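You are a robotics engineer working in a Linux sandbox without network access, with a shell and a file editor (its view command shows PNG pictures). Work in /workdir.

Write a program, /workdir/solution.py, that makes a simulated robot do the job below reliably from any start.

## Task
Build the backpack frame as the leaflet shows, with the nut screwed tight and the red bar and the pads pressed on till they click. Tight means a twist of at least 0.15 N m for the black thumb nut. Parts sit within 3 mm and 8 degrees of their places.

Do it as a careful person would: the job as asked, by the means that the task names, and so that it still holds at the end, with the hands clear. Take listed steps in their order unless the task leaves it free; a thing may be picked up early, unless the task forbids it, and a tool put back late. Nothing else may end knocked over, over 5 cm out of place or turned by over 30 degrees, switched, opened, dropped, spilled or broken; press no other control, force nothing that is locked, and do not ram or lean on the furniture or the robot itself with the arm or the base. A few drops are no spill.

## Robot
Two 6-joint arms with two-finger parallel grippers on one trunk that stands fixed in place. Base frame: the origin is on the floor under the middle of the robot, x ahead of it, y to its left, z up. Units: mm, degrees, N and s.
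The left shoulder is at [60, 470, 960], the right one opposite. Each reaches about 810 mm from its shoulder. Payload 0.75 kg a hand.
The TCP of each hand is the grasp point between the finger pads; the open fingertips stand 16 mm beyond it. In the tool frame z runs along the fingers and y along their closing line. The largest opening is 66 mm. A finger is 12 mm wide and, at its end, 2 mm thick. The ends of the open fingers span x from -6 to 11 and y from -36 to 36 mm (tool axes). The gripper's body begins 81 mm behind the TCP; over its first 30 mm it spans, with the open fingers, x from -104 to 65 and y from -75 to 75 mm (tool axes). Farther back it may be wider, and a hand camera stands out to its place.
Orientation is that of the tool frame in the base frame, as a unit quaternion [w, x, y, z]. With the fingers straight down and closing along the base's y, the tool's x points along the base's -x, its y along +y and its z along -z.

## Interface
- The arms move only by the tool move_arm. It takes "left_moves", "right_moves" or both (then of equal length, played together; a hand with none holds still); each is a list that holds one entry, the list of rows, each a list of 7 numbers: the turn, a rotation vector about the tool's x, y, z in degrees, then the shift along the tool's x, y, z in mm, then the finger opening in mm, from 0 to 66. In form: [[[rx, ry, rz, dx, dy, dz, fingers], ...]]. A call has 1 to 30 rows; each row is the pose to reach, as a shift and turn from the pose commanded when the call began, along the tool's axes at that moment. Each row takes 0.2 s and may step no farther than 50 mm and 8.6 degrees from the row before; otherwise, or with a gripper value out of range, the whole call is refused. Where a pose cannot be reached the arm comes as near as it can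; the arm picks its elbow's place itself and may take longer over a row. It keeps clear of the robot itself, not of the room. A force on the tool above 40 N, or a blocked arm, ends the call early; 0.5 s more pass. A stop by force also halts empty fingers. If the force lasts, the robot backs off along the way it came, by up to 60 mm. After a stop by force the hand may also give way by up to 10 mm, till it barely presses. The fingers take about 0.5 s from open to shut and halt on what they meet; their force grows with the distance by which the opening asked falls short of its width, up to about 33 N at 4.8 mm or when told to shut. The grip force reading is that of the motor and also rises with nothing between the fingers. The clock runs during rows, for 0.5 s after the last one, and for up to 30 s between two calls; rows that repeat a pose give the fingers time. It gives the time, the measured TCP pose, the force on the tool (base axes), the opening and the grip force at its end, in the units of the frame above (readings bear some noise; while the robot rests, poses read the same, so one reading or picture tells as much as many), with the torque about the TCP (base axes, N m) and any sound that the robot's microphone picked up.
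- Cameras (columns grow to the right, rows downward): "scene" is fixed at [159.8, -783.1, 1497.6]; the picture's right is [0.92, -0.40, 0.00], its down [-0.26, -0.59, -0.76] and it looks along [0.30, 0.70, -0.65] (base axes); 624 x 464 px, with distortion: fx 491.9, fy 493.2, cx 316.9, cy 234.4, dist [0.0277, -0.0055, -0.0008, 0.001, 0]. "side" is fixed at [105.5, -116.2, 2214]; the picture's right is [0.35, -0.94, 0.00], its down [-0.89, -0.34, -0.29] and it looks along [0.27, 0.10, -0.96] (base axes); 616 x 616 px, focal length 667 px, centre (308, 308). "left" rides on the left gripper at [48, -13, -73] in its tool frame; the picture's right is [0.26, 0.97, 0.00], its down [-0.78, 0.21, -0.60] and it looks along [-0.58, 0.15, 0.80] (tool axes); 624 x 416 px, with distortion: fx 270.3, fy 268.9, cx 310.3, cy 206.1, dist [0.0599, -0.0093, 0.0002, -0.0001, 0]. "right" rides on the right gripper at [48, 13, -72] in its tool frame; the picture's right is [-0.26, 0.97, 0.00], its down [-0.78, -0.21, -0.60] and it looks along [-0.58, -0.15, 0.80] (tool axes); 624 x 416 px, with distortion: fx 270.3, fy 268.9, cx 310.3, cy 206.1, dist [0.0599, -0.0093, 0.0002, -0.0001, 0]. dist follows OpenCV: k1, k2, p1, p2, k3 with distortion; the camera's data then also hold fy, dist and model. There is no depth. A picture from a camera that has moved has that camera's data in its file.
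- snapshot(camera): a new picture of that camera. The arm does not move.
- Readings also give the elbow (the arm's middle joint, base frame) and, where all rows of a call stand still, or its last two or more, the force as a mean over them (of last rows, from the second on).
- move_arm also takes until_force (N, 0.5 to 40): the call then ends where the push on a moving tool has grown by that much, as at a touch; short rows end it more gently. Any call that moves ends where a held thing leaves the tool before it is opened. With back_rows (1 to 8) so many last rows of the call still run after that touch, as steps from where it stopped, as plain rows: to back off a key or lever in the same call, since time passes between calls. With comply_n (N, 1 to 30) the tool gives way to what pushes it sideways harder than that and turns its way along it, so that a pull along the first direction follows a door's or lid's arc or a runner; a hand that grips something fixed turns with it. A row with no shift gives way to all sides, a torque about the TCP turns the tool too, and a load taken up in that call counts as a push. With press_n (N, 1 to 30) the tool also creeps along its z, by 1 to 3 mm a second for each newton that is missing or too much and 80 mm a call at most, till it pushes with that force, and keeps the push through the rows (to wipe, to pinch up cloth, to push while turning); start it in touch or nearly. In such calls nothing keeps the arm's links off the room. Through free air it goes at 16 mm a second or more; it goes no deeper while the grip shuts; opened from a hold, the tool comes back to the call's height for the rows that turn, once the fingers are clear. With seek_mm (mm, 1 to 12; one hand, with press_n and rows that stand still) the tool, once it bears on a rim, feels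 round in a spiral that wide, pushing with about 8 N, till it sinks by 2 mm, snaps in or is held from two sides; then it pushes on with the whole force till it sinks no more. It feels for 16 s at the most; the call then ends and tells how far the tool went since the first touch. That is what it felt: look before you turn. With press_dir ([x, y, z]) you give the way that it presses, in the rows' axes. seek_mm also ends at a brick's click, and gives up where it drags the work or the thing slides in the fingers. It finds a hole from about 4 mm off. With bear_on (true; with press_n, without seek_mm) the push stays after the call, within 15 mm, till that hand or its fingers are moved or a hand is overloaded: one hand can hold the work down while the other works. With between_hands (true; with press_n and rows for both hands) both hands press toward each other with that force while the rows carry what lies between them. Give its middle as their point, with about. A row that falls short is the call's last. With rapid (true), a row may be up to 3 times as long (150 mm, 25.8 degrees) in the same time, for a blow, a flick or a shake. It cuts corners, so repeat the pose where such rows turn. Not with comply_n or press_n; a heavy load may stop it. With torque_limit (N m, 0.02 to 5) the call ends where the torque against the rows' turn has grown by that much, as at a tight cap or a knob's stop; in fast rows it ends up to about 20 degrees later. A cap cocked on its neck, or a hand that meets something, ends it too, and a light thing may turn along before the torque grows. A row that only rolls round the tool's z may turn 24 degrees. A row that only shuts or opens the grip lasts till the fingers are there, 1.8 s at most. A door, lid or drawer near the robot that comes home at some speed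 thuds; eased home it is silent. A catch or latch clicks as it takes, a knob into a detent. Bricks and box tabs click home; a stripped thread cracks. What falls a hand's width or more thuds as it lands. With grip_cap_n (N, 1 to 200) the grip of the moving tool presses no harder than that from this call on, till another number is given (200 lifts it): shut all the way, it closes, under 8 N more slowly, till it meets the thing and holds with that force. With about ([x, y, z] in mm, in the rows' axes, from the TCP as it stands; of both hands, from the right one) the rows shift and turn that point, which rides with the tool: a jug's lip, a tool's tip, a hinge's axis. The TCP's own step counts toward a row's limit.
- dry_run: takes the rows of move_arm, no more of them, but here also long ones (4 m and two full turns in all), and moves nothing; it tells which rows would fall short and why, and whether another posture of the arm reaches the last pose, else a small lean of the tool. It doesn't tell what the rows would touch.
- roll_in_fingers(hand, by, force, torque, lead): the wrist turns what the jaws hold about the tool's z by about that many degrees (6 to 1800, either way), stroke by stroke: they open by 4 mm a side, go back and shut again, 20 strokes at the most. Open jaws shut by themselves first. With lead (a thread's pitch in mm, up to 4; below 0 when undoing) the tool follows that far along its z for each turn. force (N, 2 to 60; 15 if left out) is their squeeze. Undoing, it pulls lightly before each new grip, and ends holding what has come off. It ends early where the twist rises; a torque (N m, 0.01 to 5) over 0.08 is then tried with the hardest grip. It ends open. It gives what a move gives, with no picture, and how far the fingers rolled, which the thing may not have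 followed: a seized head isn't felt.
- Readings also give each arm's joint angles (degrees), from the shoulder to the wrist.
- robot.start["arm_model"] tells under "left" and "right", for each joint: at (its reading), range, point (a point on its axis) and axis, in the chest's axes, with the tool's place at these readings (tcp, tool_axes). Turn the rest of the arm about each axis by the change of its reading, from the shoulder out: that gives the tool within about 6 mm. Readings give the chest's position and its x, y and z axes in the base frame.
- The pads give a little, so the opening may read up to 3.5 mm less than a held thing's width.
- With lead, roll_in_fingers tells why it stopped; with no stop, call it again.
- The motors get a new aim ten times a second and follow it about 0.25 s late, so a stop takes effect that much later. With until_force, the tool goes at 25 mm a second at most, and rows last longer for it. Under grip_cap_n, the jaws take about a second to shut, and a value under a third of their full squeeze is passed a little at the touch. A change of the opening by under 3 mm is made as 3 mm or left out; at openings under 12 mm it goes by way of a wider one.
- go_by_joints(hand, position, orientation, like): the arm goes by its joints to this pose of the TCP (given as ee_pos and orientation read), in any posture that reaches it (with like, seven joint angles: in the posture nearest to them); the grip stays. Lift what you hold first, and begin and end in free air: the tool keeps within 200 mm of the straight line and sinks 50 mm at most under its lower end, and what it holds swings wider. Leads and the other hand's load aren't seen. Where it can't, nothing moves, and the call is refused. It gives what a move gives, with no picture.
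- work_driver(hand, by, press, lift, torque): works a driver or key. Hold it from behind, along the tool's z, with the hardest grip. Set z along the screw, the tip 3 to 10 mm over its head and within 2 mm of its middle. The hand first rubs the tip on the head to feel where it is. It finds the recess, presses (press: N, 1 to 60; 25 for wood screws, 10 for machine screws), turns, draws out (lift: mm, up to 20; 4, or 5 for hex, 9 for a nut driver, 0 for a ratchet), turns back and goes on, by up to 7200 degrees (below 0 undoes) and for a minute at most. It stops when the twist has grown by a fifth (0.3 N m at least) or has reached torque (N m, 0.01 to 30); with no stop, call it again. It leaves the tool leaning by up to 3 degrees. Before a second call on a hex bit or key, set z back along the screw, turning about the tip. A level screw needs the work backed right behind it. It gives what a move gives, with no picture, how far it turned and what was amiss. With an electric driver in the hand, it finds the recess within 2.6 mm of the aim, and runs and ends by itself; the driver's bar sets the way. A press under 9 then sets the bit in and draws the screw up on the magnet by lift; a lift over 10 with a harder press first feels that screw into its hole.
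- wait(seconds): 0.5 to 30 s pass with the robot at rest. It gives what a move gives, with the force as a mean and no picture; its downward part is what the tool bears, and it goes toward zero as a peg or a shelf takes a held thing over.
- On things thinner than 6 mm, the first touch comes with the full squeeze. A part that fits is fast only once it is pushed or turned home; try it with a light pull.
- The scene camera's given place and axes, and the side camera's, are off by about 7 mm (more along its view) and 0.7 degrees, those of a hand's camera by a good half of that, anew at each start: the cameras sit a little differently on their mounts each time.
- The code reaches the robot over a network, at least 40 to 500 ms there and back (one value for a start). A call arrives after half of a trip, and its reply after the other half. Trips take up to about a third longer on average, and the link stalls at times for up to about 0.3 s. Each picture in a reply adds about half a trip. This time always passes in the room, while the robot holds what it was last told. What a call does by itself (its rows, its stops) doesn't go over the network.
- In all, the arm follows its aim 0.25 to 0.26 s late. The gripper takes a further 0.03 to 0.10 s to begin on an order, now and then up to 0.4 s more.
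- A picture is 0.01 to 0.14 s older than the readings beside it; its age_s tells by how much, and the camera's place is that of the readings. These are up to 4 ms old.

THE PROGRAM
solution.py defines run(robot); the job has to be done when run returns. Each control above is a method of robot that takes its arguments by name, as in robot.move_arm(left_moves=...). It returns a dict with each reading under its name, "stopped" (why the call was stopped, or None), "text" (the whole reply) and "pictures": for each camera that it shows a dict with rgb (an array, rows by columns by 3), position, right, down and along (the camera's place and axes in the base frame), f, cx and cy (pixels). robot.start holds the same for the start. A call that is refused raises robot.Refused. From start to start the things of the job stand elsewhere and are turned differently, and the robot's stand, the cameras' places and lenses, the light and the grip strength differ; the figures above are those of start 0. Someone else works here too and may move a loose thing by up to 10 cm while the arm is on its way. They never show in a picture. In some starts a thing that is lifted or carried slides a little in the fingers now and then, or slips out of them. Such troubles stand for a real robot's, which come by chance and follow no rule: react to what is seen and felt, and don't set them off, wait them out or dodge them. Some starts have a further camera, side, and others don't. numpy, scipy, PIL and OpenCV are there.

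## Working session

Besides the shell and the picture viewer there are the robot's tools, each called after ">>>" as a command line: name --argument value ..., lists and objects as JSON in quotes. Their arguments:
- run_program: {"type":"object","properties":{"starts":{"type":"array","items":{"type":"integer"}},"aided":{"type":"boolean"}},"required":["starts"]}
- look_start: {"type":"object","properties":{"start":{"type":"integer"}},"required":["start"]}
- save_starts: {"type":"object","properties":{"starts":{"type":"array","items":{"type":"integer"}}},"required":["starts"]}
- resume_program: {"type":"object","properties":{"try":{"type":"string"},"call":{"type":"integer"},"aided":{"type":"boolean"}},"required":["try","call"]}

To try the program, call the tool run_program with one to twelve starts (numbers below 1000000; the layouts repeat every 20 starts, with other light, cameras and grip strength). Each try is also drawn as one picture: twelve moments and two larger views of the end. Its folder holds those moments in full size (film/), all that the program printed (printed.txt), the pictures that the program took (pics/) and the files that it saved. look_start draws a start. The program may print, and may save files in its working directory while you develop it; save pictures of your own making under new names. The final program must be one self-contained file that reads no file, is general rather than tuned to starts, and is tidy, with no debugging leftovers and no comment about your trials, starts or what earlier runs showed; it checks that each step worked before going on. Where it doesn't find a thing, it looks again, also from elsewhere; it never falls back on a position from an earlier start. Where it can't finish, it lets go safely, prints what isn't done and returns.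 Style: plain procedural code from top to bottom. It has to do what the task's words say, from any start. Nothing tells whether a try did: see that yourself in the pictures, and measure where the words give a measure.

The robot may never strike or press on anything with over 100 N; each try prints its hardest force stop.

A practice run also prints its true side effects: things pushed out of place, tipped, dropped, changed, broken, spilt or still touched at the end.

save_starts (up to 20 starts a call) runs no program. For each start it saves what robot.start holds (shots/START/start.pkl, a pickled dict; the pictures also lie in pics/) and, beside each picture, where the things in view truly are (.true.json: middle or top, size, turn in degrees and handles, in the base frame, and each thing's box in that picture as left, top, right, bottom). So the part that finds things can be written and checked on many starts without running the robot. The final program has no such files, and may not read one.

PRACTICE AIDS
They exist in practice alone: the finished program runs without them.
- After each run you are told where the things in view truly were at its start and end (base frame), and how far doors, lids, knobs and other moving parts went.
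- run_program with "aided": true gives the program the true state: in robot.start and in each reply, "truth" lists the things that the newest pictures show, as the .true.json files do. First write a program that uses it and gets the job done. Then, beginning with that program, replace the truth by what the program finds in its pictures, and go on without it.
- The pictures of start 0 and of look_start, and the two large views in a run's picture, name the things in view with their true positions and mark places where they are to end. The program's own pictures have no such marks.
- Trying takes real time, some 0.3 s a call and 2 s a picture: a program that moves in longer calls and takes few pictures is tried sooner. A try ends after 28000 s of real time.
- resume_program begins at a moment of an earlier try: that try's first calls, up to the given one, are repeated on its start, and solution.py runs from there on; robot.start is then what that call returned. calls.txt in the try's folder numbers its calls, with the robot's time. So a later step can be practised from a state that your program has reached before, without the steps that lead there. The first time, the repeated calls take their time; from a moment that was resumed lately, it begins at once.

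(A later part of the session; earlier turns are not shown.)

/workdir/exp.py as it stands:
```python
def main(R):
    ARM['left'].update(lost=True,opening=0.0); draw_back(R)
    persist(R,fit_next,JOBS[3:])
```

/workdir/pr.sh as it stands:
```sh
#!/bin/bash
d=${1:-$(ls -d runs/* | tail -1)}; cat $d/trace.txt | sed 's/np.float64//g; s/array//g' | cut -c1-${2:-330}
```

>>> run_program --starts '[170,171,172,173,174,175,176,177]' --aided true

```text
start 170: the program ran to its end; ended at 1078 s after 512 calls; force stops 0; side effects: none; picture: runs/051_start170/film.png
truly, at the start (base frame, mm): frame stay middle [501.0, -360.0, 761.0], turned 103.0 degrees; frame stay middle [514.0, -419.0, 761.0], turned 103.0 degrees; teal hip plate middle [530.0, 350.0, 758.0], turned -90.0 degrees; red top bar middle [547.0, 244.0, 756.0], turned 95.0 degrees; black thumb nut middle [413.0, 286.0, 754.0], turned -169.0 degrees; shoulder pad middle [398.0, 353.0, 757.0], turned -90.0 degrees; shoulder pad middle [306.0, 343.0, 755.0], turned 174.0 degrees; lumbar pad middle [330.0, 254.0, 759.0], turned 74.0 degrees; pad board middle [470.0, 305.0, 748.0], turned -90.0 degrees; backpack frame sheet middle [470.0, 30.0, 755.0], turned -90.0 degrees
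truly, at the end (base frame, mm): frame stay middle [406.0, 37.0, 749.0], turned -179.0 degrees; frame stay middle [530.0, 40.0, 749.0], turned -179.0 degrees; teal hip plate middle [467.0, 110.0, 759.0], turned -90.0 degrees; red top bar middle [470.0, -94.0, 752.0], turned -89.0 degrees; black thumb nut middle [467.0, 110.0, 768.0], turned -140.0 degrees; shoulder pad middle [398.0, 353.0, 757.0], turned -90.0 degrees; shoulder pad middle [472.0, -21.0, 760.0], turned -95.0 degrees; lumbar pad middle [468.0, 46.0, 755.0], turned 91.0 degrees; pad board middle [470.0, 305.0, 748.0], turned -90.0 degrees; stay board middle [508.0, -391.0, 750.0], turned -77.0 degrees; backpack frame sheet middle [468.0, 28.0, 755.0], turned -89.0 degrees
Trying a drop of the bar at 8 of 20 [-77.0 -53.8  45.4]/19.5/0.3 call 148
Trying again: the bar slipped out of the fingers
Trying a drop of the nut at 18 of 20 [-85.4 -21.9  45.1]/11.8/2.1 call 213
Trying again: the nut slipped out of the fingers
Trying a drop of the nut at 13 of 20 [-83.3  -8.9  45.3]/41.7/2.3 call 230
Trying again: the nut slipped out of the fingers
Trying a drop of the lumbar pad at 6 of 9 [-22.4 -72.9  45.1]/-75.9/0.3 call 410
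Trying again: the lumbar pad slipped out of the fingers
Trying a drop of the lumbar pad at 8 of 8 [-17.6  -1.1  57.4]/-89.9/0.1 call 430
Trying again: the lumbar pad slipped out of the fingers
Trying a drop of the shoulder pad at 8 of 14 [  10.5 -114.4   52.3]/-16.6/5.2 call 467
Trying again: the shoulder pad slipped out of the fingers
Trying a drop of the shoulder pad at 4 of 6 [ 45.1 -20.8  45.4]/174.7/0.7 call 486
Trying again: the shoulder pad slipped out of the fingers
Stopped job 6 shoulder pad the shoulder pad is out of reach
Stopped job 7 shoulder pad the shoulder pad is out of reach

start 171: the program ran to its end; ended at 1462 s after 686 calls; force stops 0; side effects: none; picture: runs/051_start171/film.png
truly, at the start (base frame, mm): frame stay middle [475.0, -302.0, 761.0], turned 96.0 degrees; frame stay middle [481.0, -362.0, 761.0], turned 96.0 degrees; teal hip plate middle [530.0, 400.0, 758.0], turned -90.0 degrees; red top bar middle [523.0, 265.0, 756.0], turned 92.0 degrees; black thumb nut middle [454.0, 333.0, 754.0], turned 166.0 degrees; shoulder pad middle [405.0, 391.0, 757.0], turned 93.0 degrees; shoulder pad middle [338.0, 479.0, 749.0], turned -21.0 degrees; lumbar pad middle [332.0, 302.0, 759.0], turned -63.0 degrees; pad board middle [470.0, 355.0, 748.0], turned -90.0 degrees; backpack frame sheet middle [470.0, 80.0, 755.0], turned -90.0 degrees
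truly, at the end (base frame, mm): frame stay middle [409.0, 86.0, 749.0], turned -180.0 degrees; frame stay middle [532.0, 86.0, 749.0], turned -180.0 degrees; teal hip plate middle [470.0, 157.0, 759.0], turned -90.0 degrees; red top bar middle [471.0, -48.0, 752.0], turned -90.0 degrees; black thumb nut middle [470.0, 156.0, 768.0], turned -142.0 degrees; shoulder pad middle [476.0, 129.0, 780.0], turned 90.0 degrees; shoulder pad middle [444.0, 12.0, 753.0], turned -90.0 degrees; lumbar pad middle [470.0, 92.0, 755.0], turned -90.0 degrees; pad board middle [470.0, 355.0, 748.0], turned -90.0 degrees; stay board middle [478.0, -333.0, 750.0], turned -84.0 degrees; backpack frame sheet middle [470.0, 74.0, 755.0], turned -90.0 degrees; red cord lock barrel middle [670.0, -645.0, 764.0], turned -90.0 degrees; barrel block middle [670.0, -645.0, 746.0], turned -90.0 degrees
Trying a drop of the bar at 29 of 33 [ 81.1  13.3  46.5]/113.6/1.0 call 132
Trying again: the bar slipped out of the fingers
Trying a drop of the nut at 12 of 13 [-95.6   1.3  46.1]/5.6/2.7 call 197
Trying again: the nut slipped out of the fingers
Trying again: the nut is not where it was
Trying again: the nut is not where it was
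Trying a drop of the nut at 2 of 8 [-95.6   1.2  45.0]/32.5/1.4 call 230
Trying again: the nut slipped out of the fingers
Trying again: the nut is not where it was
Trying again: the nut is not where it was
Trying again: the nut is not where it was
Trying again: the nut is not where it was
Trying again: the nut is not where it was
Trying a drop of the lumbar pad at 1 of 9 [-180.9  -74.7   44.8]/126.2/0.4 call 443
Trying again: the lumbar pad slipped out of the fingers
Trying a drop of the lumbar pad at 8 of 8 [-18.5  -0.3  46.0]/89.9/0.2 call 463
Trying again: the lumbar pad slipped out of the fingers
Trying a drop of the shoulder pad at 6 of 15 [-157.6   -7.9   47.1]/-169.8/0.6 call 504
Trying again: the shoulder pad slipped out of the fingers
Trying a drop of the shoulder pad at 4 of 9 [-56.8   8.2  48.3]/-174.3/2.4 call 523
Trying again: the shoulder pad slipped out of the fingers
Stopped job 6 shoulder pad not found: shoulder pad
Trying a drop of the shoulder pad at 13 of 18 [-57.9 -52.7  45.3]/-156.9/0.3 call 618
Trying again: the shoulder pad slipped out of the fingers
Trying a drop of the shoulder pad at 6 of 6 [ 62.3 -26.9  45.7]/179.9/0.2 call 639
Trying again: the shoulder pad slipped out of the fingers

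start 172: the program ran to its end; ended at 1234 s after 599 calls; force stops 0; side effects: none; picture: runs/051_start172/film.png
truly, at the start (base frame, mm): frame stay middle [558.0, -375.0, 761.0], turned 70.0 degrees; frame stay middle [538.0, -431.0, 761.0], turned 70.0 degrees; teal hip plate middle [530.0, 350.0, 758.0], turned -90.0 degrees; red top bar middle [535.0, 265.0, 756.0], turned -90.0 degrees; black thumb nut middle [418.0, 243.0, 754.0], turned 90.0 degrees; shoulder pad middle [404.0, 376.0, 757.0], turned -115.0 degrees; shoulder pad middle [322.0, 179.0, 749.0], turned -42.0 degrees; lumbar pad middle [310.0, 271.0, 758.0], turned 83.0 degrees; pad board middle [470.0, 305.0, 748.0], turned -90.0 degrees; backpack frame sheet middle [470.0, 30.0, 755.0], turned -90.0 degrees; leaflet middle [755.0, -42.0, 873.0], turned -88.0 degrees
truly, at the end (base frame, mm): frame stay middle [403.0, 38.0, 749.0], turned 180.0 degrees; frame stay middle [527.0, 37.0, 749.0], turned 179.0 degrees; teal hip plate middle [466.0, 108.0, 759.0], turned -91.0 degrees; red top bar middle [463.0, -96.0, 752.0], turned -91.0 degrees; black thumb nut middle [465.0, 108.0, 768.0], turned -143.0 degrees; shoulder pad middle [437.0, -36.0, 753.0], turned -91.0 degrees; shoulder pad middle [491.0, -36.0, 753.0], turned 89.0 degrees; lumbar pad middle [465.0, 44.0, 755.0], turned 89.0 degrees; pad board middle [470.0, 305.0, 748.0], turned -90.0 degrees; stay board middle [548.0, -404.0, 750.0], turned -110.0 degrees; teal cord lock barrel middle [610.0, -695.0, 764.0], turned -90.0 degrees; backpack frame sheet middle [464.0, 26.0, 755.0], turned -91.0 degrees
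Trying a drop of the bar at 7 of 15 [-53.2 -63.0  47.1]/120.8/0.2 call 155
Trying again: the bar slipped out of the fingers
Trying a drop of the nut at 2 of 20 [ -99.7 -143.4   45.3]/107.2/2.5 call 235
Trying again: the nut slipped out of the fingers
Trying a drop of the nut at 2 of 20 [ -96.0 -130.5   44.7]/107.2/2.0 call 254
Trying again: the nut slipped out of the fingers
Trying a drop of the lumbar pad at 11 of 11 [-16.8  -1.2  51.6]/-90.0/0.3 call 432
Trying again: the lumbar pad slipped out of the fingers
Trying a drop of the shoulder pad at 10 of 13 [ 51.8 -16.4  45.6]/-17.0/0.3 call 472
Trying again: the shoulder pad slipped out of the fingers
Trying a drop of the shoulder pad at 2 of 5 [ 55.9   2.9  51.5]/172.4/8.2 call 493
Trying again: the shoulder pad slipped out of the fingers
Trying a drop of the shoulder pad at 11 of 14 [ 15.6 -82.1  46.3]/-172.7/0.2 call 533
Trying again: the shoulder pad slipped out of the fingers
Trying a drop of the shoulder pad at 4 of 4 [ 62.3 -27.2  45.7]/179.9/0.1 call 552
Trying again: the shoulder pad slipped out of the fingers

start 173: the program ran to its end; ended at 1421 s after 733 calls; force stops 0; side effects: none; picture: runs/051_start173/film.png
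truly, at the start (base frame, mm): frame stay middle [591.0, -419.0, 761.0], turned 68.0 degrees; frame stay middle [568.0, -475.0, 761.0], turned 68.0 degrees; teal hip plate middle [580.0, 300.0, 758.0], turned -90.0 degrees; red top bar middle [584.0, 185.0, 756.0], turned -73.0 degrees; black thumb nut middle [460.0, 214.0, 754.0], turned -97.0 degrees; shoulder pad middle [448.0, 303.0, 757.0], turned -90.0 degrees; shoulder pad middle [393.0, 350.0, 756.0], turned -73.0 degrees; lumbar pad middle [376.0, 181.0, 759.0], turned -100.0 degrees; pad board middle [520.0, 255.0, 748.0], turned -90.0 degrees; backpack frame sheet middle [520.0, -20.0, 755.0], turned -90.0 degrees
truly, at the end (base frame, mm): frame stay middle [454.0, -13.0, 749.0], turned 180.0 degrees; frame stay middle [578.0, -14.0, 749.0], turned 180.0 degrees; teal hip plate middle [516.0, 57.0, 759.0], turned -91.0 degrees; red top bar middle [515.0, -147.0, 752.0], turned -90.0 degrees; black thumb nut middle [516.0, 57.0, 768.0], turned -73.0 degrees; shoulder pad middle [489.0, -87.0, 753.0], turned 90.0 degrees; shoulder pad middle [543.0, -87.0, 753.0], turned 90.0 degrees; lumbar pad middle [516.0, -7.0, 755.0], turned -90.0 degrees; stay board middle [579.0, -448.0, 750.0], turned -112.0 degrees; pad board middle [520.0, 255.0, 748.0], turned -90.0 degrees
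Trying a drop of the bar at 14 of 16 [ 89.1 -15.4  45.2]/101.2/0.4 call 184
Trying again: the bar slipped out of the fingers
Trying a drop of the nut at 7 of 13 [-158.7   11.5   46.3]/34.6/0.6 call 281
Trying again: the nut slipped out of the fingers
Trying a drop of the nut at 14 of 14 [-82.7  -1.3  46.6]/0.1/2.9 call 301
Trying again: the nut slipped out of the fingers
Trying a drop of the lumbar pad at 7 of 8 [-39.9  -6.0  47.2]/-89.5/0.3 call 497
Trying again: the lumbar pad slipped out of the fingers
Trying a drop of the lumbar pad at 3 of 3 [-16.8  -0.1  52.9]/-90.2/0.3 call 516
Trying again: the lumbar pad slipped out of the fingers
Trying a drop of the shoulder pad at 14 of 17 [ 37.4 -25.7  46.7]/-18.0/0.4 call 577
Trying again: the shoulder pad slipped out of the fingers
Trying a drop of the shoulder pad at 13 of 15 [ -83.9 -313.1   52.9]/-38.7/14.1 call 598
Trying again: the shoulder pad slipped out of the fingers
Trying a drop of the shoulder pad at 9 of 15 [   9.4 -146.0   50.9]/-32.6/3.7 call 650
Trying again: the shoulder pad slipped out of the fingers
Trying a drop of the shoulder pad at 5 of 8 [ 45.7 -65.2  49.8]/-10.4/5.9 call 670
Trying again: the shoulder pad slipped out of the fingers

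start 174: the program ran to its end; ended at 1670 s after 991 calls; force stops 0; side effects: none; picture: runs/051_start174/film.png
truly, at the start (base frame, mm): frame stay middle [569.0, -334.0, 761.0], turned 75.0 degrees; frame stay middle [554.0, -393.0, 761.0], turned 75.0 degrees; teal hip plate middle [630.0, 350.0, 758.0], turned -90.0 degrees; red top bar middle [524.0, 283.0, 756.0], turned 92.0 degrees; black thumb nut middle [626.0, 211.0, 752.0], turned 82.0 degrees; shoulder pad middle [498.0, 353.0, 757.0], turned -90.0 degrees; shoulder pad middle [497.0, 432.0, 749.0], turned -15.0 degrees; lumbar pad middle [417.0, 210.0, 757.0], turned -105.0 degrees; backpack frame sheet middle [570.0, 30.0, 755.0], turned -90.0 degrees; pad board middle [570.0, 305.0, 748.0], turned -90.0 degrees
truly, at the end (base frame, mm): frame stay middle [500.0, 35.0, 749.0], turned 179.0 degrees; frame stay middle [624.0, 34.0, 749.0], turned 179.0 degrees; teal hip plate middle [564.0, 106.0, 759.0], turned -92.0 degrees; red top bar middle [558.0, -98.0, 752.0], turned -91.0 degrees; black thumb nut middle [564.0, 106.0, 768.0], turned -78.0 degrees; shoulder pad middle [586.0, -39.0, 753.0], turned 88.0 degrees; shoulder pad middle [552.0, -41.0, 760.0], turned 88.0 degrees; lumbar pad middle [562.0, 42.0, 755.0], turned -91.0 degrees; stay board middle [561.0, -364.0, 750.0], turned -105.0 degrees; pad board middle [570.0, 305.0, 748.0], turned -90.0 degrees; backpack frame sheet middle [561.0, 24.0, 755.0], turned -92.0 degrees
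Trying a drop of the bar at 18 of 18 [ 122.3    0.2   44.7]/89.8/0.1 call 183
Trying again: the bar slipped out of the fingers
Trying again: the plate did not drop over its key
Trying a drop of the nut at 3 of 9 [-227.1  127.4   51.9]/65.1/30.8 call 301
Trying again: the nut slipped out of the fingers
Trying again: the fingers did not close as they should
Trying again: the nut is not where it was
Trying again: the fingers did not close as they should
Trying again: the nut is not where it was
Trying again: the fingers did not close as they should
Trying again: the nut is not where it was
Trying a drop of the nut at 8 of 11 [-197.1  113.2   48.3]/40.5/1.8 call 372
Trying again: the nut slipped out of the fingers
Trying again: the nut does not run down its thread
Trying again: the nut does not run down its thread
Stopped job 4 nut a step failed again and again
Trying a drop of the lumbar pad at 2 of 7 [-140.4  -32.6   52.4]/-90.9/12.1 call 644
Trying again: the lumbar pad slipped out of the fingers
Trying a drop of the lumbar pad at 1 of 7 [-143.2  -34.8   45.1]/-90.2/0.8 call 664
Trying again: the lumbar pad slipped out of the fingers
Trying again: the shoulder pad is not where it was
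Trying a drop of the shoulder pad at 13 of 17 [ 34.5 -34.9  48.3]/-23.7/0.4 call 744
Trying again: the shoulder pad slipped out of the fingers
Trying a drop of the shoulder pad at 7 of 9 [ 58.8  18.1  48.8]/-9.1/2.9 call 765
Trying again: the shoulder pad slipped out of the fingers
Trying a drop of the shoulder pad at 16 of 16 [ 65.5 -22.7  45.8]/-0.2/0.0 call 807
Trying again: the shoulder pad slipped out of the fingers
Trying again: the fingers did not close as they should
Trying again: the fingers did not close as they should
Trying again: the fingers came down on something
Trying again: the fingers came down on something
Trying again: the fingers came down on something
Trying again: the fingers came down on something
Trying again: the fingers came down on something
Trying again: the fingers did not close as they should
Trying again: the fingers did not close as they should
Stopped job 7 shoulder pad a step failed again and again

start 175: the program ran to its end; ended at 1503 s after 724 calls; force stops 0; side effects: none; picture: runs/051_start175/film.png
truly, at the start (base frame, mm): frame stay middle [551.0, -286.0, 761.0], turned 66.0 degrees; frame stay middle [526.0, -340.0, 761.0], turned 66.0 degrees; teal hip plate middle [588.0, 471.0, 758.0], turned -91.0 degrees; red top bar middle [592.0, 386.0, 756.0], turned -91.0 degrees; black thumb nut middle [507.0, 331.0, 752.0], turned -142.0 degrees; shoulder pad middle [457.0, 475.0, 757.0], turned -91.0 degrees; shoulder pad middle [377.0, 466.0, 757.0], turned 162.0 degrees; lumbar pad middle [407.0, 381.0, 759.0], turned -1.0 degrees; backpack frame sheet middle [520.0, 130.0, 755.0], turned -90.0 degrees; pad board middle [528.0, 427.0, 748.0], turned -91.0 degrees; stay board middle [538.0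, -314.0, 750.0], turned -114.0 degrees
truly, at the end (base frame, mm): frame stay middle [447.0, 137.0, 749.0], turned 179.0 degrees; frame stay middle [570.0, 134.0, 749.0], turned 179.0 degrees; teal hip plate middle [511.0, 207.0, 759.0], turned -91.0 degrees; red top bar middle [506.0, 3.0, 752.0], turned -91.0 degrees; black thumb nut middle [510.0, 207.0, 768.0], turned -137.0 degrees; shoulder pad middle [534.0, 62.0, 753.0], turned -91.0 degrees; shoulder pad middle [367.0, 200.0, 749.0], turned 60.0 degrees; lumbar pad middle [490.0, 159.0, 760.0], turned 89.0 degrees; pad board middle [528.0, 427.0, 748.0], turned -91.0 degrees; stay board middle [538.0, -314.0, 750.0], turned -114.0 degrees; backpack frame sheet middle [509.0, 125.0, 755.0], turned -91.0 degrees; teal cord lock barrel middle [660.0, -595.0, 764.0], turned -90.0 degrees; red cord lock barrel middle [720.0, -595.0, 764.0], turned -90.0 degrees; barrel block middle [720.0, -595.0, 746.0], turned -90.0 degrees
Trying a drop of the bar at 17 of 17 [124.3  -1.3  47.2]/89.9/0.4 call 151
Trying again: the bar slipped out of the fingers
Trying again: the nut is not where it was
Trying a drop of the nut at 4 of 11 [-150.3  -17.9   47.4]/40.3/0.5 call 225
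Trying again: the nut slipped out of the fingers
Trying a drop of the nut at 23 of 23 [-81.3   0.3  45.2]/-0.3/3.7 call 243
Trying again: the nut slipped out of the fingers
Trying a drop of the lumbar pad at 3 of 10 [-129.3 -130.5   47.2]/-129.9/0.4 call 424
Trying again: the lumbar pad slipped out of the fingers
Trying a drop of the lumbar pad at 6 of 7 [-31.3 -17.7  47.3]/-94.8/0.8 call 443
Trying again: the lumbar pad slipped out of the fingers
Trying again: the fingers came down on something
Trying again: the fingers came down on something
Trying again: the fingers came down on something
Trying again: the fingers came down on something
Trying again: the fingers came down on something
Trying again: the fingers came down on something
Trying again: the fingers came down on something
Trying again: the fingers came down on something
Stopped job 5 lumbar pad a step failed again and again
Trying a drop of the shoulder pad at 4 of 17 [-200.5 -147.0   46.1]/-154.5/0.2 call 510
Trying again: the shoulder pad slipped out of the fingers
Trying a drop of the shoulder pad at 8 of 13 [-37.2 -38.8  46.8]/-170.3/0.2 call 530
Trying again: the shoulder pad slipped out of the fingers
Trying a drop of the shoulder pad at 14 of 19 [-14.0 -93.4  47.6]/-151.8/0.2 call 584
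Trying again: the shoulder pad slipped out of the fingers
Trying a drop of the shoulder pad at 2 of 6 [ 13.0 -74.5  47.8]/-178.4/6.5 call 601
Trying again: the shoulder pad slipped out of the fingers
Trying again: the shoulder pad did not click
Trying again: the shoulder pad did not click
Trying again: the shoulder pad did not click
Trying again: the shoulder pad does not go on from this grip
Trying again: the shoulder pad did not click
Trying again: the shoulder pad did not click
Trying again: the shoulder pad did not click
Trying again: the shoulder pad does not go on from this grip
Stopped job 7 shoulder pad a step failed again and again

start 176: the program ran to its end; ended at 1132 s after 632 calls; force stops 0; side effects: frame bar on the floor; picture: runs/051_start176/film.png
truly, at the start (base frame, mm): frame stay middle [511.0, -371.0, 761.0], turned 83.0 degrees; frame stay middle [504.0, -430.0, 761.0], turned 83.0 degrees; teal hip plate middle [530.0, 350.0, 758.0], turned -90.0 degrees; red top bar middle [535.0, 265.0, 756.0], turned -90.0 degrees; black thumb nut middle [476.0, 219.0, 754.0], turned -75.0 degrees; shoulder pad middle [398.0, 353.0, 757.0], turned -90.0 degrees; shoulder pad middle [303.0, 368.0, 755.0], turned -62.0 degrees; lumbar pad middle [370.0, 244.0, 759.0], turned 17.0 degrees; pad board middle [470.0, 305.0, 748.0], turned -90.0 degrees; backpack frame sheet middle [470.0, 30.0, 755.0], turned -90.0 degrees; lining middle [826.0, 337.0, 759.0], its own corners [[797.0, 398.0, 741.0], [723.0, 276.0, 752.0], [910.0, 333.0, 741.0], [832.0, 456.0, 741.0]], 30% lying open
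truly, at the end (base frame, mm): frame stay middle [397.0, 41.0, 749.0], turned 178.0 degrees; frame stay middle [521.0, 39.0, 749.0], turned 179.0 degrees; teal hip plate middle [462.0, 112.0, 759.0], turned -92.0 degrees; red top bar middle [391.0, -9.0, 8.0], turned 145.0 degrees; black thumb nut middle [461.0, 111.0, 768.0], turned -127.0 degrees; shoulder pad middle [485.0, -33.0, 753.0], turned 89.0 degrees; shoulder pad middle [431.0, -32.0, 753.0], turned 89.0 degrees; lumbar pad middle [460.0, 47.0, 755.0], turned 89.0 degrees; pad board middle [470.0, 305.0, 748.0], turned -90.0 degrees; stay board middle [508.0, -401.0, 750.0], turned -97.0 degrees; teal cord lock barrel middle [610.0, -695.0, 764.0], turned -90.0 degrees; backpack frame sheet middle [459.0, 29.0, 755.0], turned -91.0 degrees; red cord lock barrel middle [670.0, -695.0, 764.0], turned -90.0 degrees
Trying a drop of the bar at 15 of 15 [125.9  -0.8  45.8]/90.0/0.0 call 146
Trying again: the bar slipped out of the fingers
Stopped job 2 bar not found: bar
Trying a drop of the nut at 16 of 20 [-94.1 -23.1  46.5]/23.6/1.3 call 232
Trying again: the nut slipped out of the fingers
Trying a drop of the nut at 18 of 20 [-82.7  -2.5  46.5]/12.0/2.6 call 249
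Trying again: the nut slipped out of the fingers
Trying a drop of the lumbar pad at 8 of 8 [-17.6  -0.3  46.9]/-90.3/0.1 call 434
Trying again: the lumbar pad slipped out of the fingers
Trying a drop of the shoulder pad at 17 of 21 [ 25.4 -29.7  46.8]/-23.1/0.6 call 482
Trying again: the shoulder pad slipped out of the fingers
Trying a drop of the shoulder pad at 3 of 5 [ 23.5 -96.5  51.8]/-49.1/14.8 call 499
Trying again: the shoulder pad slipped out of the fingers
Trying again: the shoulder pad is not where it was
Trying a drop of the shoulder pad at 11 of 16 [  24.8 -121.6   50.6]/-28.4/2.1 call 563
Trying again: the shoulder pad slipped out of the fingers
Trying a drop of the shoulder pad at 10 of 10 [ 62.7 -27.1  46.6]/-0.0/0.3 call 581
Trying again: the shoulder pad slipped out of the fingers

start 177: the program ran to its end; ended at 1090 s after 619 calls; force stops 0; side effects: none; picture: runs/051_start177/film.png
truly, at the start (base frame, mm): frame stay middle [546.0, -338.0, 761.0], turned 106.0 degrees; frame stay middle [562.0, -396.0, 761.0], turned 106.0 degrees; teal hip plate middle [586.0, 374.0, 758.0], turned -92.0 degrees; red top bar middle [587.0, 288.0, 756.0], turned -92.0 degrees; black thumb nut middle [548.0, 242.0, 754.0], turned 78.0 degrees; shoulder pad middle [454.0, 382.0, 757.0], turned -92.0 degrees; shoulder pad middle [382.0, 183.0, 749.0], turned -178.0 degrees; lumbar pad middle [374.0, 403.0, 759.0], turned -168.0 degrees; backpack frame sheet middle [520.0, 30.0, 755.0], turned -90.0 degrees; pad board middle [524.0, 331.0, 748.0], turned -92.0 degrees
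truly, at the end (base frame, mm): frame stay middle [451.0, 38.0, 749.0], turned 179.0 degrees; frame stay middle [575.0, 34.0, 749.0], turned 179.0 degrees; teal hip plate middle [514.0, 107.0, 759.0], turned -90.0 degrees; red top bar middle [510.0, -108.0, 760.0], turned -92.0 degrees; black thumb nut middle [515.0, 107.0, 768.0], turned 99.0 degrees; shoulder pad middle [484.0, -36.0, 753.0], turned -92.0 degrees; shoulder pad middle [538.0, -38.0, 753.0], turned -92.0 degrees; lumbar pad middle [513.0, 43.0, 755.0], turned -92.0 degrees; pad board middle [524.0, 331.0, 748.0], turned -92.0 degrees; stay board middle [554.0, -368.0, 750.0], turned -74.0 degrees; backpack frame sheet middle [512.0, 25.0, 755.0], turned -92.0 degrees; teal cord lock barrel middle [660.0, -695.0, 764.0], turned -90.0 degrees
Trying a drop of the bar at 16 of 16 [125.1  -1.7  46.2]/89.6/0.4 call 152
Trying again: the bar slipped out of the fingers
Trying again: the fingers did not close as they should
Stopped job 2 bar the bar is out of reach
Trying a drop of the nut at 12 of 20 [-128.8  -36.5   44.8]/47.2/2.0 call 224
Trying again: the nut slipped out of the fingers
Trying a drop of the nut at 15 of 20 [-96.0 -11.1  44.7]/29.4/2.4 call 243
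Trying again: the nut slipped out of the fingers
Trying a drop of the lumbar pad at 11 of 14 [-40.2 -69.4  45.1]/-94.4/0.1 call 434
Trying again: the lumbar pad slipped out of the fingers
Trying a drop of the lumbar pad at 3 of 3 [-16.0  -1.6  51.5]/-90.2/0.2 call 451
Trying again: the lumbar pad slipped out of the fingers
Trying a drop of the shoulder pad at 2 of 7 [  4.9 -83.9  44.4]/-21.0/0.5 call 501
Trying again: the shoulder pad slipped out of the fingers
Trying a drop of the shoulder pad at 2 of 7 [ 18.6 -60.7  50.0]/159.8/5.9 call 519
Trying again: the shoulder pad slipped out of the fingers
Trying a drop of the shoulder pad at 21 of 21 [ 64.8 -26.5  46.5]/-0.2/0.4 call 563
Trying again: the shoulder pad slipped out of the fingers
```

```bash
cd /workdir; for r in runs/051*; do echo "== $r"; ./pr.sh $r 260 | awk '/Trying a drop/{d=substr($0,18,70)} /truth now/{if(d!=""){print d, "=>", $0; d=""}} /Stopped/{print}'; done
```

```text
== runs/051_start170
the bar at 8 of 20 [-77.0 -53.8  45.4]/19.5/0.3 call 148 =>    truth now bar [453, 140, 763]/141/8
the nut at 18 of 20 [-85.4 -21.9  45.1]/11.8/2.1 call 213 =>    truth now nut [476, 121, 768]/84/0
the nut at 13 of 20 [-83.3  -8.9  45.3]/41.7/2.3 call 230 =>    truth now nut [481, 112, 773]/8/28
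the lumbar pad at 6 of 9 [-22.4 -72.9  45.1]/-75.9/0.3 call 410 =>    truth now lumbar pad [388, 139, 763]/53/21
the lumbar pad at 8 of 8 [-17.6  -1.1  57.4]/-89.9/0.1 call 430 =>    truth now lumbar pad [429, 66, 756]/32/0
the shoulder pad at 8 of 14 [  10.5 -114.4   52.3]/-16.6/5.2 call 467 =>    truth now shoulder pad [398, 353, 757]/-90/0 [343, 146, 749]/-164/0
the shoulder pad at 4 of 6 [ 45.1 -20.8  45.4]/174.7/0.7 call 486 =>    truth now shoulder pad [398, 353, 757]/-90/0 [373, 29, 760]/-154/90
Stopped job 6 shoulder pad the shoulder pad is out of reach
Stopped job 7 shoulder pad the shoulder pad is out of reach
== runs/051_start171
the bar at 29 of 33 [ 81.1  13.3  46.5]/113.6/1.0 call 132 =>    truth now bar [359, 9, 761]/-77/0
the nut at 12 of 13 [-95.6   1.3  46.1]/5.6/2.7 call 197 =>    truth now nut [391, 184, 768]/96/0
the nut at 2 of 8 [-95.6   1.2  45.0]/32.5/1.4 call 230 =>    truth now nut [391, 183, 768]/86/0
the lumbar pad at 1 of 9 [-180.9  -74.7   44.8]/126.2/0.4 call 443 =>    truth now lumbar pad [336, 281, 759]/-68/0
the lumbar pad at 8 of 8 [-18.5  -0.3  46.0]/89.9/0.2 call 463 =>    truth now lumbar pad [369, 105, 756]/-106/0
the shoulder pad at 6 of 15 [-157.6   -7.9   47.1]/-169.8/0.6 call 504 =>    truth now shoulder pad [393, 239, 755]/86/4 [338, 479, 749]/-21/0
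the shoulder pad at 4 of 9 [-56.8   8.2  48.3]/-174.3/2.4 call 523 =>    truth now shoulder pad [382, 140, 780]/76/9 [338, 479, 749]/-21/0
Stopped job 6 shoulder pad not found: shoulder pad
the shoulder pad at 13 of 18 [-57.9 -52.7  45.3]/-156.9/0.3 call 618 =>    truth now shoulder pad [382, 140, 780]/76/9 [324, 158, 773]/-85/4
the shoulder pad at 6 of 6 [ 62.3 -26.9  45.7]/179.9/0.2 call 639 =>    truth now shoulder pad [382, 140, 780]/76/9 [322, 34, 754]/-104/0
== runs/051_start172
the bar at 7 of 15 [-53.2 -63.0  47.1]/120.8/0.2 call 155 =>    truth now bar [429, 139, 761]/-105/12
the nut at 2 of 20 [ -99.7 -143.4   45.3]/107.2/2.5 call 235 =>    truth now nut [423, 229, 754]/78/0
the nut at 2 of 20 [ -96.0 -130.5   44.7]/107.2/2.0 call 254 =>    truth now nut [427, 216, 754]/66/0
the lumbar pad at 11 of 11 [-16.8  -1.2  51.6]/-90.0/0.3 call 432 =>    truth now lumbar pad [428, 64, 756]/31/0
the shoulder pad at 10 of 13 [ 51.8 -16.4  45.6]/-17.0/0.3 call 472 =>    truth now shoulder pad [404, 376, 757]/-115/0 [361, 38, 758]/18/15
the shoulder pad at 2 of 5 [ 55.9   2.9  51.5]/172.4/8.2 call 493 =>    truth now shoulder pad [404, 376, 757]/-115/0 [367, 23, 753]/24/0
the shoulder pad at 11 of 14 [ 15.6 -82.1  46.3]/-172.7/0.2 call 533 =>    truth now shoulder pad [335, 125, 752]/-162/8 [372, 0, 753]/31/0
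the shoulder pad at 4 of 4 [ 62.3 -27.2  45.7]/179.9/0.1 call 552 =>    truth now shoulder pad [344, 47, 754]/-149/0 [372, 0, 753]/31/0
== runs/051_start173
the bar at 14 of 16 [ 89.1 -15.4  45.2]/101.2/0.4 call 184 =>    truth now bar [371, 4, 761]/-152/0
the nut at 7 of 13 [-158.7   11.5   46.3]/34.6/0.6 call 281 =>    truth now nut [421, 132, 748]/-140/11
the nut at 14 of 14 [-82.7  -1.3  46.6]/0.1/2.9 call 301 =>    truth now nut [390, 60, 775]/147/0
the lumbar pad at 7 of 8 [-39.9  -6.0  47.2]/-89.5/0.3 call 497 =>    truth now lumbar pad [377, 20, 768]/-105/14
the lumbar pad at 3 of 3 [-16.8  -0.1  52.9]/-90.2/0.3 call 516 =>    truth now lumbar pad [377, 0, 756]/-106/0
the shoulder pad at 14 of 17 [ 37.4 -25.7  46.7]/-18.0/0.4 call 577 =>    truth now shoulder pad [367, 45, 759]/-21/23 [393, 350, 756]/-72/13
the shoulder pad at 13 of 15 [ -83.9 -313.1   52.9]/-38.7/14.1 call 59 =>    truth now shoulder pad [430, 362, 754]/-72/9 [393, 350, 756]/-72/13
the shoulder pad at 9 of 15 [   9.4 -146.0   50.9]/-32.6/3.7 call 650 =>    truth now shoulder pad [370, 148, 753]/-17/15 [357, -14, 753]/11/0
the shoulder pad at 5 of 8 [ 45.7 -65.2  49.8]/-10.4/5.9 call 670 =>    truth now shoulder pad [355, 92, 763]/13/27 [357, -14, 753]/11/0
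== runs/051_start174
the bar at 18 of 18 [ 122.3    0.2   44.7]/89.8/0.1 call 183 =>    truth now bar [396, 10, 753]/-164/0
the nut at 3 of 9 [-227.1  127.4   51.9]/65.1/30.8 call 301 =>    truth now nut [630, 181, 746]/-2/180
the nut at 8 of 11 [-197.1  113.2   48.3]/40.5/1.8 call 372 =>    truth now nut [577, 179, 746]/-11/180
Stopped job 4 nut a step failed again and again
the lumbar pad at 2 of 7 [-140.4  -32.6   52.4]/-90.9/12.1 call 644 =>    truth now lumbar pad [423, 185, 753]/-104/6
the lumbar pad at 1 of 7 [-143.2  -34.8   45.1]/-90.2/0.8 call 664 =>    truth now lumbar pad [424, 160, 764]/-105/15
the shoulder pad at 13 of 17 [ 34.5 -34.9  48.3]/-23.7/0.4 call 744 =>    truth now shoulder pad [419, 68, 759]/-29/10 [497, 432, 749]/-15/0
the shoulder pad at 7 of 9 [ 58.8  18.1  48.8]/-9.1/2.9 call 765 =>    truth now shoulder pad [405, 32, 758]/2/20 [497, 432, 749]/-15/0
the shoulder pad at 16 of 16 [ 65.5 -22.7  45.8]/-0.2/0.0 call 807 =>    truth now shoulder pad [405, 16, 753]/11/0 [392, 60, 759]/8/22
Stopped job 7 shoulder pad a step failed again and again
== runs/051_start175
the bar at 17 of 17 [124.3  -1.3  47.2]/89.9/0.4 call 151 =>    truth now bar [402, 27, 753]/-123/0
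the nut at 4 of 11 [-150.3  -17.9   47.4]/40.3/0.5 call 225 =>    truth now nut [538, 266, 749]/-152/16
the nut at 23 of 23 [-81.3   0.3  45.2]/-0.3/3.7 call 243 =>    truth now nut [513, 197, 775]/88/0
the lumbar pad at 3 of 10 [-129.3 -130.5   47.2]/-129.9/0.4 call 424 =>    truth now lumbar pad [433, 310, 757]/26/4
the lumbar pad at 6 of 7 [-31.3 -17.7  47.3]/-94.8/0.8 call 443 =>    truth now lumbar pad [469, 167, 760]/55/14
Stopped job 5 lumbar pad a step failed again and again
the shoulder pad at 4 of 17 [-200.5 -147.0   46.1]/-154.5/0.2 call 510 =>    truth now shoulder pad [455, 377, 757]/-98/0 [377, 466, 757]/163/0
the shoulder pad at 8 of 13 [-37.2 -38.8  46.8]/-170.3/0.2 call 530 =>    truth now shoulder pad [445, 183, 775]/-119/13 [377, 466, 757]/163/0
the shoulder pad at 14 of 19 [-14.0 -93.4  47.6]/-151.8/0.2 call 584 =>    truth now shoulder pad [461, 55, 753]/-124/0 [401, 188, 752]/57/10
the shoulder pad at 2 of 6 [ 13.0 -74.5  47.8]/-178.4/6.5 call 601 =>    truth now shoulder pad [461, 55, 753]/-124/0 [363, 182, 749]/56/180
Stopped job 7 shoulder pad a step failed again and again
== runs/051_start176
the bar at 15 of 15 [125.9  -0.8  45.8]/90.0/0.0 call 146 =>    truth now bar [391, -9, 8]/145/180
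Stopped job 2 bar not found: bar
the nut at 16 of 20 [-94.1 -23.1  46.5]/23.6/1.3 call 232 =>    truth now nut [483, 114, 768]/-169/0
the nut at 18 of 20 [-82.7  -2.5  46.5]/12.0/2.6 call 249 =>    truth now nut [484, 88, 775]/84/0
the lumbar pad at 8 of 8 [-17.6  -0.3  46.9]/-90.3/0.1 call 434 =>    truth now lumbar pad [431, 59, 756]/32/0
the shoulder pad at 17 of 21 [ 25.4 -29.7  46.8]/-23.1/0.6 call 482 =>    truth now shoulder pad [371, 55, 759]/-23/23 [303, 368, 755]/-62/13
the shoulder pad at 3 of 5 [ 23.5 -96.5  51.8]/-49.1/14.8 call 499 =>    truth now shoulder pad [345, 119, 760]/0/24 [303, 368, 755]/-62/13
the shoulder pad at 11 of 16 [  24.8 -121.6   50.6]/-28.4/2.1 call 563 =>    truth now shoulder pad [375, -2, 753]/30/0 [327, 137, 751]/-21/4
the shoulder pad at 10 of 10 [ 62.7 -27.1  46.6]/-0.0/0.3 call 581 =>    truth now shoulder pad [375, -2, 753]/30/0 [348, 45, 754]/30/0
== runs/051_start177
the bar at 16 of 16 [125.1  -1.7  46.2]/89.6/0.4 call 152 =>    truth now bar [337, -27, 760]/-144/80
Stopped job 2 bar the bar is out of reach
the nut at 12 of 20 [-128.8  -36.5   44.8]/47.2/2.0 call 224 =>    truth now nut [516, 163, 750]/7/0
the nut at 15 of 20 [-96.0 -11.1  44.7]/29.4/2.4 call 243 =>    truth now nut [502, 123, 768]/-82/0
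the lumbar pad at 11 of 14 [-40.2 -69.4  45.1]/-94.4/0.1 call 434 =>    truth now lumbar pad [425, 139, 769]/-150/12
the lumbar pad at 3 of 3 [-16.0  -1.6  51.5]/-90.2/0.2 call 451 =>    truth now lumbar pad [442, 77, 760]/-152/9
the shoulder pad at 2 of 7 [  4.9 -83.9  44.4]/-21.0/0.5 call 501 =>    truth now shoulder pad [454, 382, 757]/-93/0 [379, 146, 752]/-178/7
the shoulder pad at 2 of 7 [ 18.6 -60.7  50.0]/159.8/5.9 call 519 =>    truth now shoulder pad [454, 382, 757]/-93/0 [382, 108, 768]/-169/0
the shoulder pad at 21 of 21 [ 64.8 -26.5  46.5]/-0.2/0.4 call 563 =>    truth now shoulder pad [359, 54, 758]/30/10 [390, 10, 753]/-149/0
```

```bash
cd /workdir && ./pr.sh runs/051_start176 200 | sed -n '/==== bar/,/==== plate/p'; ./pr.sh runs/051_start177 200 | sed -n '/==== bar/,/==== plate/p'; ./pr.sh runs/051_start170 200 | tail -14
```

```text
==== bar
checkpoint job2 122 t 223.1
  slide [457.0  38.3 -94.2] [ 407.0   48.3 -149.2] 12
   127 sheet True 320 0.96 [-0.1 -0.4 -0.1 -0.1 -0.0 -0.2] -> [456.8  38.5 743.0 -94.4] [463, 37, 755]/-95/0
   131 grip miss [ 0.9  0.8  0.3] open 32 lean 0 w 19.2 q5 55
   136 sheet True 310 0.98 [-0.3  0.4 -0.1 -0.0  0.0  0.1] -> [ 406.7   47.0  743.1 -148.4] [413, 46, 755]/-149/0
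   139 again bar 109 0.71 [-0.9 -1.4  1.7  9.1 -0.5 -0.1] 2.2 [ 527.1  266.6  746.8]/0.5/0.2 | [535, 265, 756]/-90/0
   143 grip miss [ 0.0 -0.5  0.1] open 50 lean 0 w 32.5 q5 -22
   145 held True 154 1.00 [ 0.7  0.2 -0.6  0.5 -0.2 -0.0] X [  2.6   0.2  21.8] [ 0.1 -0.5] w 32.5 | [535, 265, 798]/-90/0
Trying a drop of the bar at 15 of 15 [125.9  -0.8  45.8]/90.0/0.0 call 146
   < 147 move_arm ['heard: thud, thud'] w 38.8 66.1
Trying again: the bar slipped out of the fingers
   truth now bar [391, -9, 8]/145/180
Stopped job 2 bar not found: bar
==== plate
==== bar
checkpoint job2 126 t 225.7
  slide [ 500.8   29.5 -103.6] [ 460.8   59.5 -143.6] 9
   131 sheet True 329 0.98 [-0.1 -0.1 -0.1  0.0  0.1  0.1] -> [ 500.7   29.5  743.1 -103.5] [494, 25, 755]/-104/0
   134 grip miss [ 2.1  1.8  0.1] open 32 lean 0 w 19.0 q5 68
   139 sheet True 310 0.98 [-0.0  0.2  0.1 -0.0 -0.0 -0.1] -> [ 459.8   58.9  743.1 -143.5] [453, 55, 755]/-144/0
   142 again bar 102 0.70 [ 0.7 -0.6  0.6  9.3 -0.3 -0.2] 2.7 [ 590.8  294.8  746.9]/-1.7/0.7 | [587, 288, 756]/-92/0
   149 grip miss [ 0.7 -0.7  0.1] open 50 lean 0 w 32.7 q5 -16
   151 held True 144 0.94 [ 0.2  0.1 -0.4  0.4 -0.2  0.1] X [  2.8   0.1  21.7] [ 0.0 -0.4] w 32.7 | [587, 289, 797]/-92/0
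Trying a drop of the bar at 16 of 16 [125.1  -1.7  46.2]/89.6/0.4 call 152
Trying again: the bar slipped out of the fingers
  survey left 2 
     bar [355.2 -18.4 748.5]/126.7/52.3 0.64
   truth now bar [337, -27, 760]/-144/80
   164 again bar 101 0.67 [ 1.0 -3.1 -4.7 10.4 -0.4 -0.4] 1.8 [354.6 -17.9 750.2]/126.6/53.0 | [337, -27, 760]/-144/80
Trying again: the fingers did not close as they should
   172 again bar 98 0.63 [-2.7 -2.8  6.9 12.3  0.6  0.2] 9.0 [361.5 -13.0 753.3]/126.3/55.6 | [346, -23, 760]/-144/80
Stopped job 2 bar the bar is out of reach
==== plate
Trying again: the shoulder pad slipped out of the fingers
  survey left 2 
     shoulder pad [ 401.0  351.5  747.8]/90.0/1.8 0.92 
     shoulder pad [ 223.5   30.7  747.6]/24.6/23.7 0.65
   truth now shoulder pad [398, 353, 757]/-90/0 [373, 29, 760]/-154/90
Stopped job 6 shoulder pad the shoulder pad is out of reach
==== shoulder pad
checkpoint job7 499 t 1042.5
Stopped job 7 shoulder pad the shoulder pad is out of reach
checkpoint job8 499 t 1042.5
  slide [ 415.6   53.9 -148.6] [475.6  23.9 -88.6] 14
   502 sheet True 237 0.84 [ 0.3 -0.1  0.4  0.1  0.0 -0.2] -> [ 415.2   53.9  743.3 -148.7] [413, 57, 755]/-148/0
   506 grip miss [ 1.2  2.0  0.2] open 32 lean 0 w 19.0 q5 112
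   511 sheet True 241 0.92 [ 0.2 -0.9  0.1  0.0  0.0  0.1] -> [470.9  24.3 743.4 -89.4] [468, 28, 755]/-89/0
```

```bash
cd /workdir && ls && wc -l src/*.py && cat mk.sh an.sh pr.sh
```

```text
M.pkl
__pycache__
an.sh
ba.py
cal_fing.py
cal_kin.py
cal_sheet.py
dev.py
dev_start.py
drop.py
drop_23.pkl
drop_34.pkl
drop_41.pkl
drop_45.pkl
drop_46.pkl
drop_52.pkl
drop_59.pkl
e1.py
exp.py
exp0.py
explore_lib.py
fakeplan.py
fitparts.py
heldpads.pkl
hue.npy
hues.pkl
kin.pkl
kin.py
ll.py
mk.sh
mkstate.py
models0.py
montage.py
none.py
pics
plan1.py
post.pkl
pr.sh
runs
sa
sheetT.pkl
sheetT2.pkl
shots
solution.py
src
src_025
src_028
src_039
src_045
src_048
src_050
src_old
ss
st.pkl
start0
stayviews.pkl
sub.py
sv
t.py
t1.py
t10.py
t11.py
t11a.py
t12.py
t12a.py
t12b.py
t13.py
t13a.py
t14.py
t2.py
t3.py
t4.py
t5.py
t5b.py
t6.py
t7.py
t8.py
t9.py
t_collect.py
t_drop.py
t_wb.py
v
var1.py
var12.py
var123.py
var1234.py
var2.py
var23.py
var234.py
var24.py
var3.py
var34.py
var4.py
var5.py
var6.py
var7.py
vis0.py
x004.pkl
xlib.py
  104 src/10_geometry.py
  239 src/20_arms.py
  113 src/30_shapes.py
  183 src/40_vision.py
  128 src/45_maps.py
  203 src/50_looking.py
  152 src/60_survey.py
   89 src/65_planning.py
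  222 src/70_grasping.py
  424 src/80_steps.py
   85 src/90_run.py
 1942 total
#!/bin/bash
# usage: mk.sh [exp.py [state.pkl]]
cat src/*.py > solution.py
if [ -n "$2" ]; then python - "$2" >> solution.py <<'P'
import pickle,sys,zlib,base64
n,s=pickle.load(open(sys.argv[1],'rb')); print('CALL0=%d\nSTATE=%r'%(n,base64.b64encode(zlib.compress(s)))); print('resume at call',n,file=sys.stderr)
P
fi
if [ -n "$1" ]; then cat dev_start.py $1 >> solution.py; fi
python -m py_compile solution.py
#!/bin/bash
for r in runs/$1_*; do echo "== $r"; ./pr.sh $r 170 | grep "Trying again\|Stopped\|Traceback\|REFUSED\|laid down\|search sheet\|sheet False\|held False\|  < .*\(stop\|reach\|thud\|crack\|left the\)"; done
#!/bin/bash
d=${1:-$(ls -d runs/* | tail -1)}; cat $d/trace.txt | sed 's/np.float64//g; s/array//g' | cut -c1-${2:-330}
```

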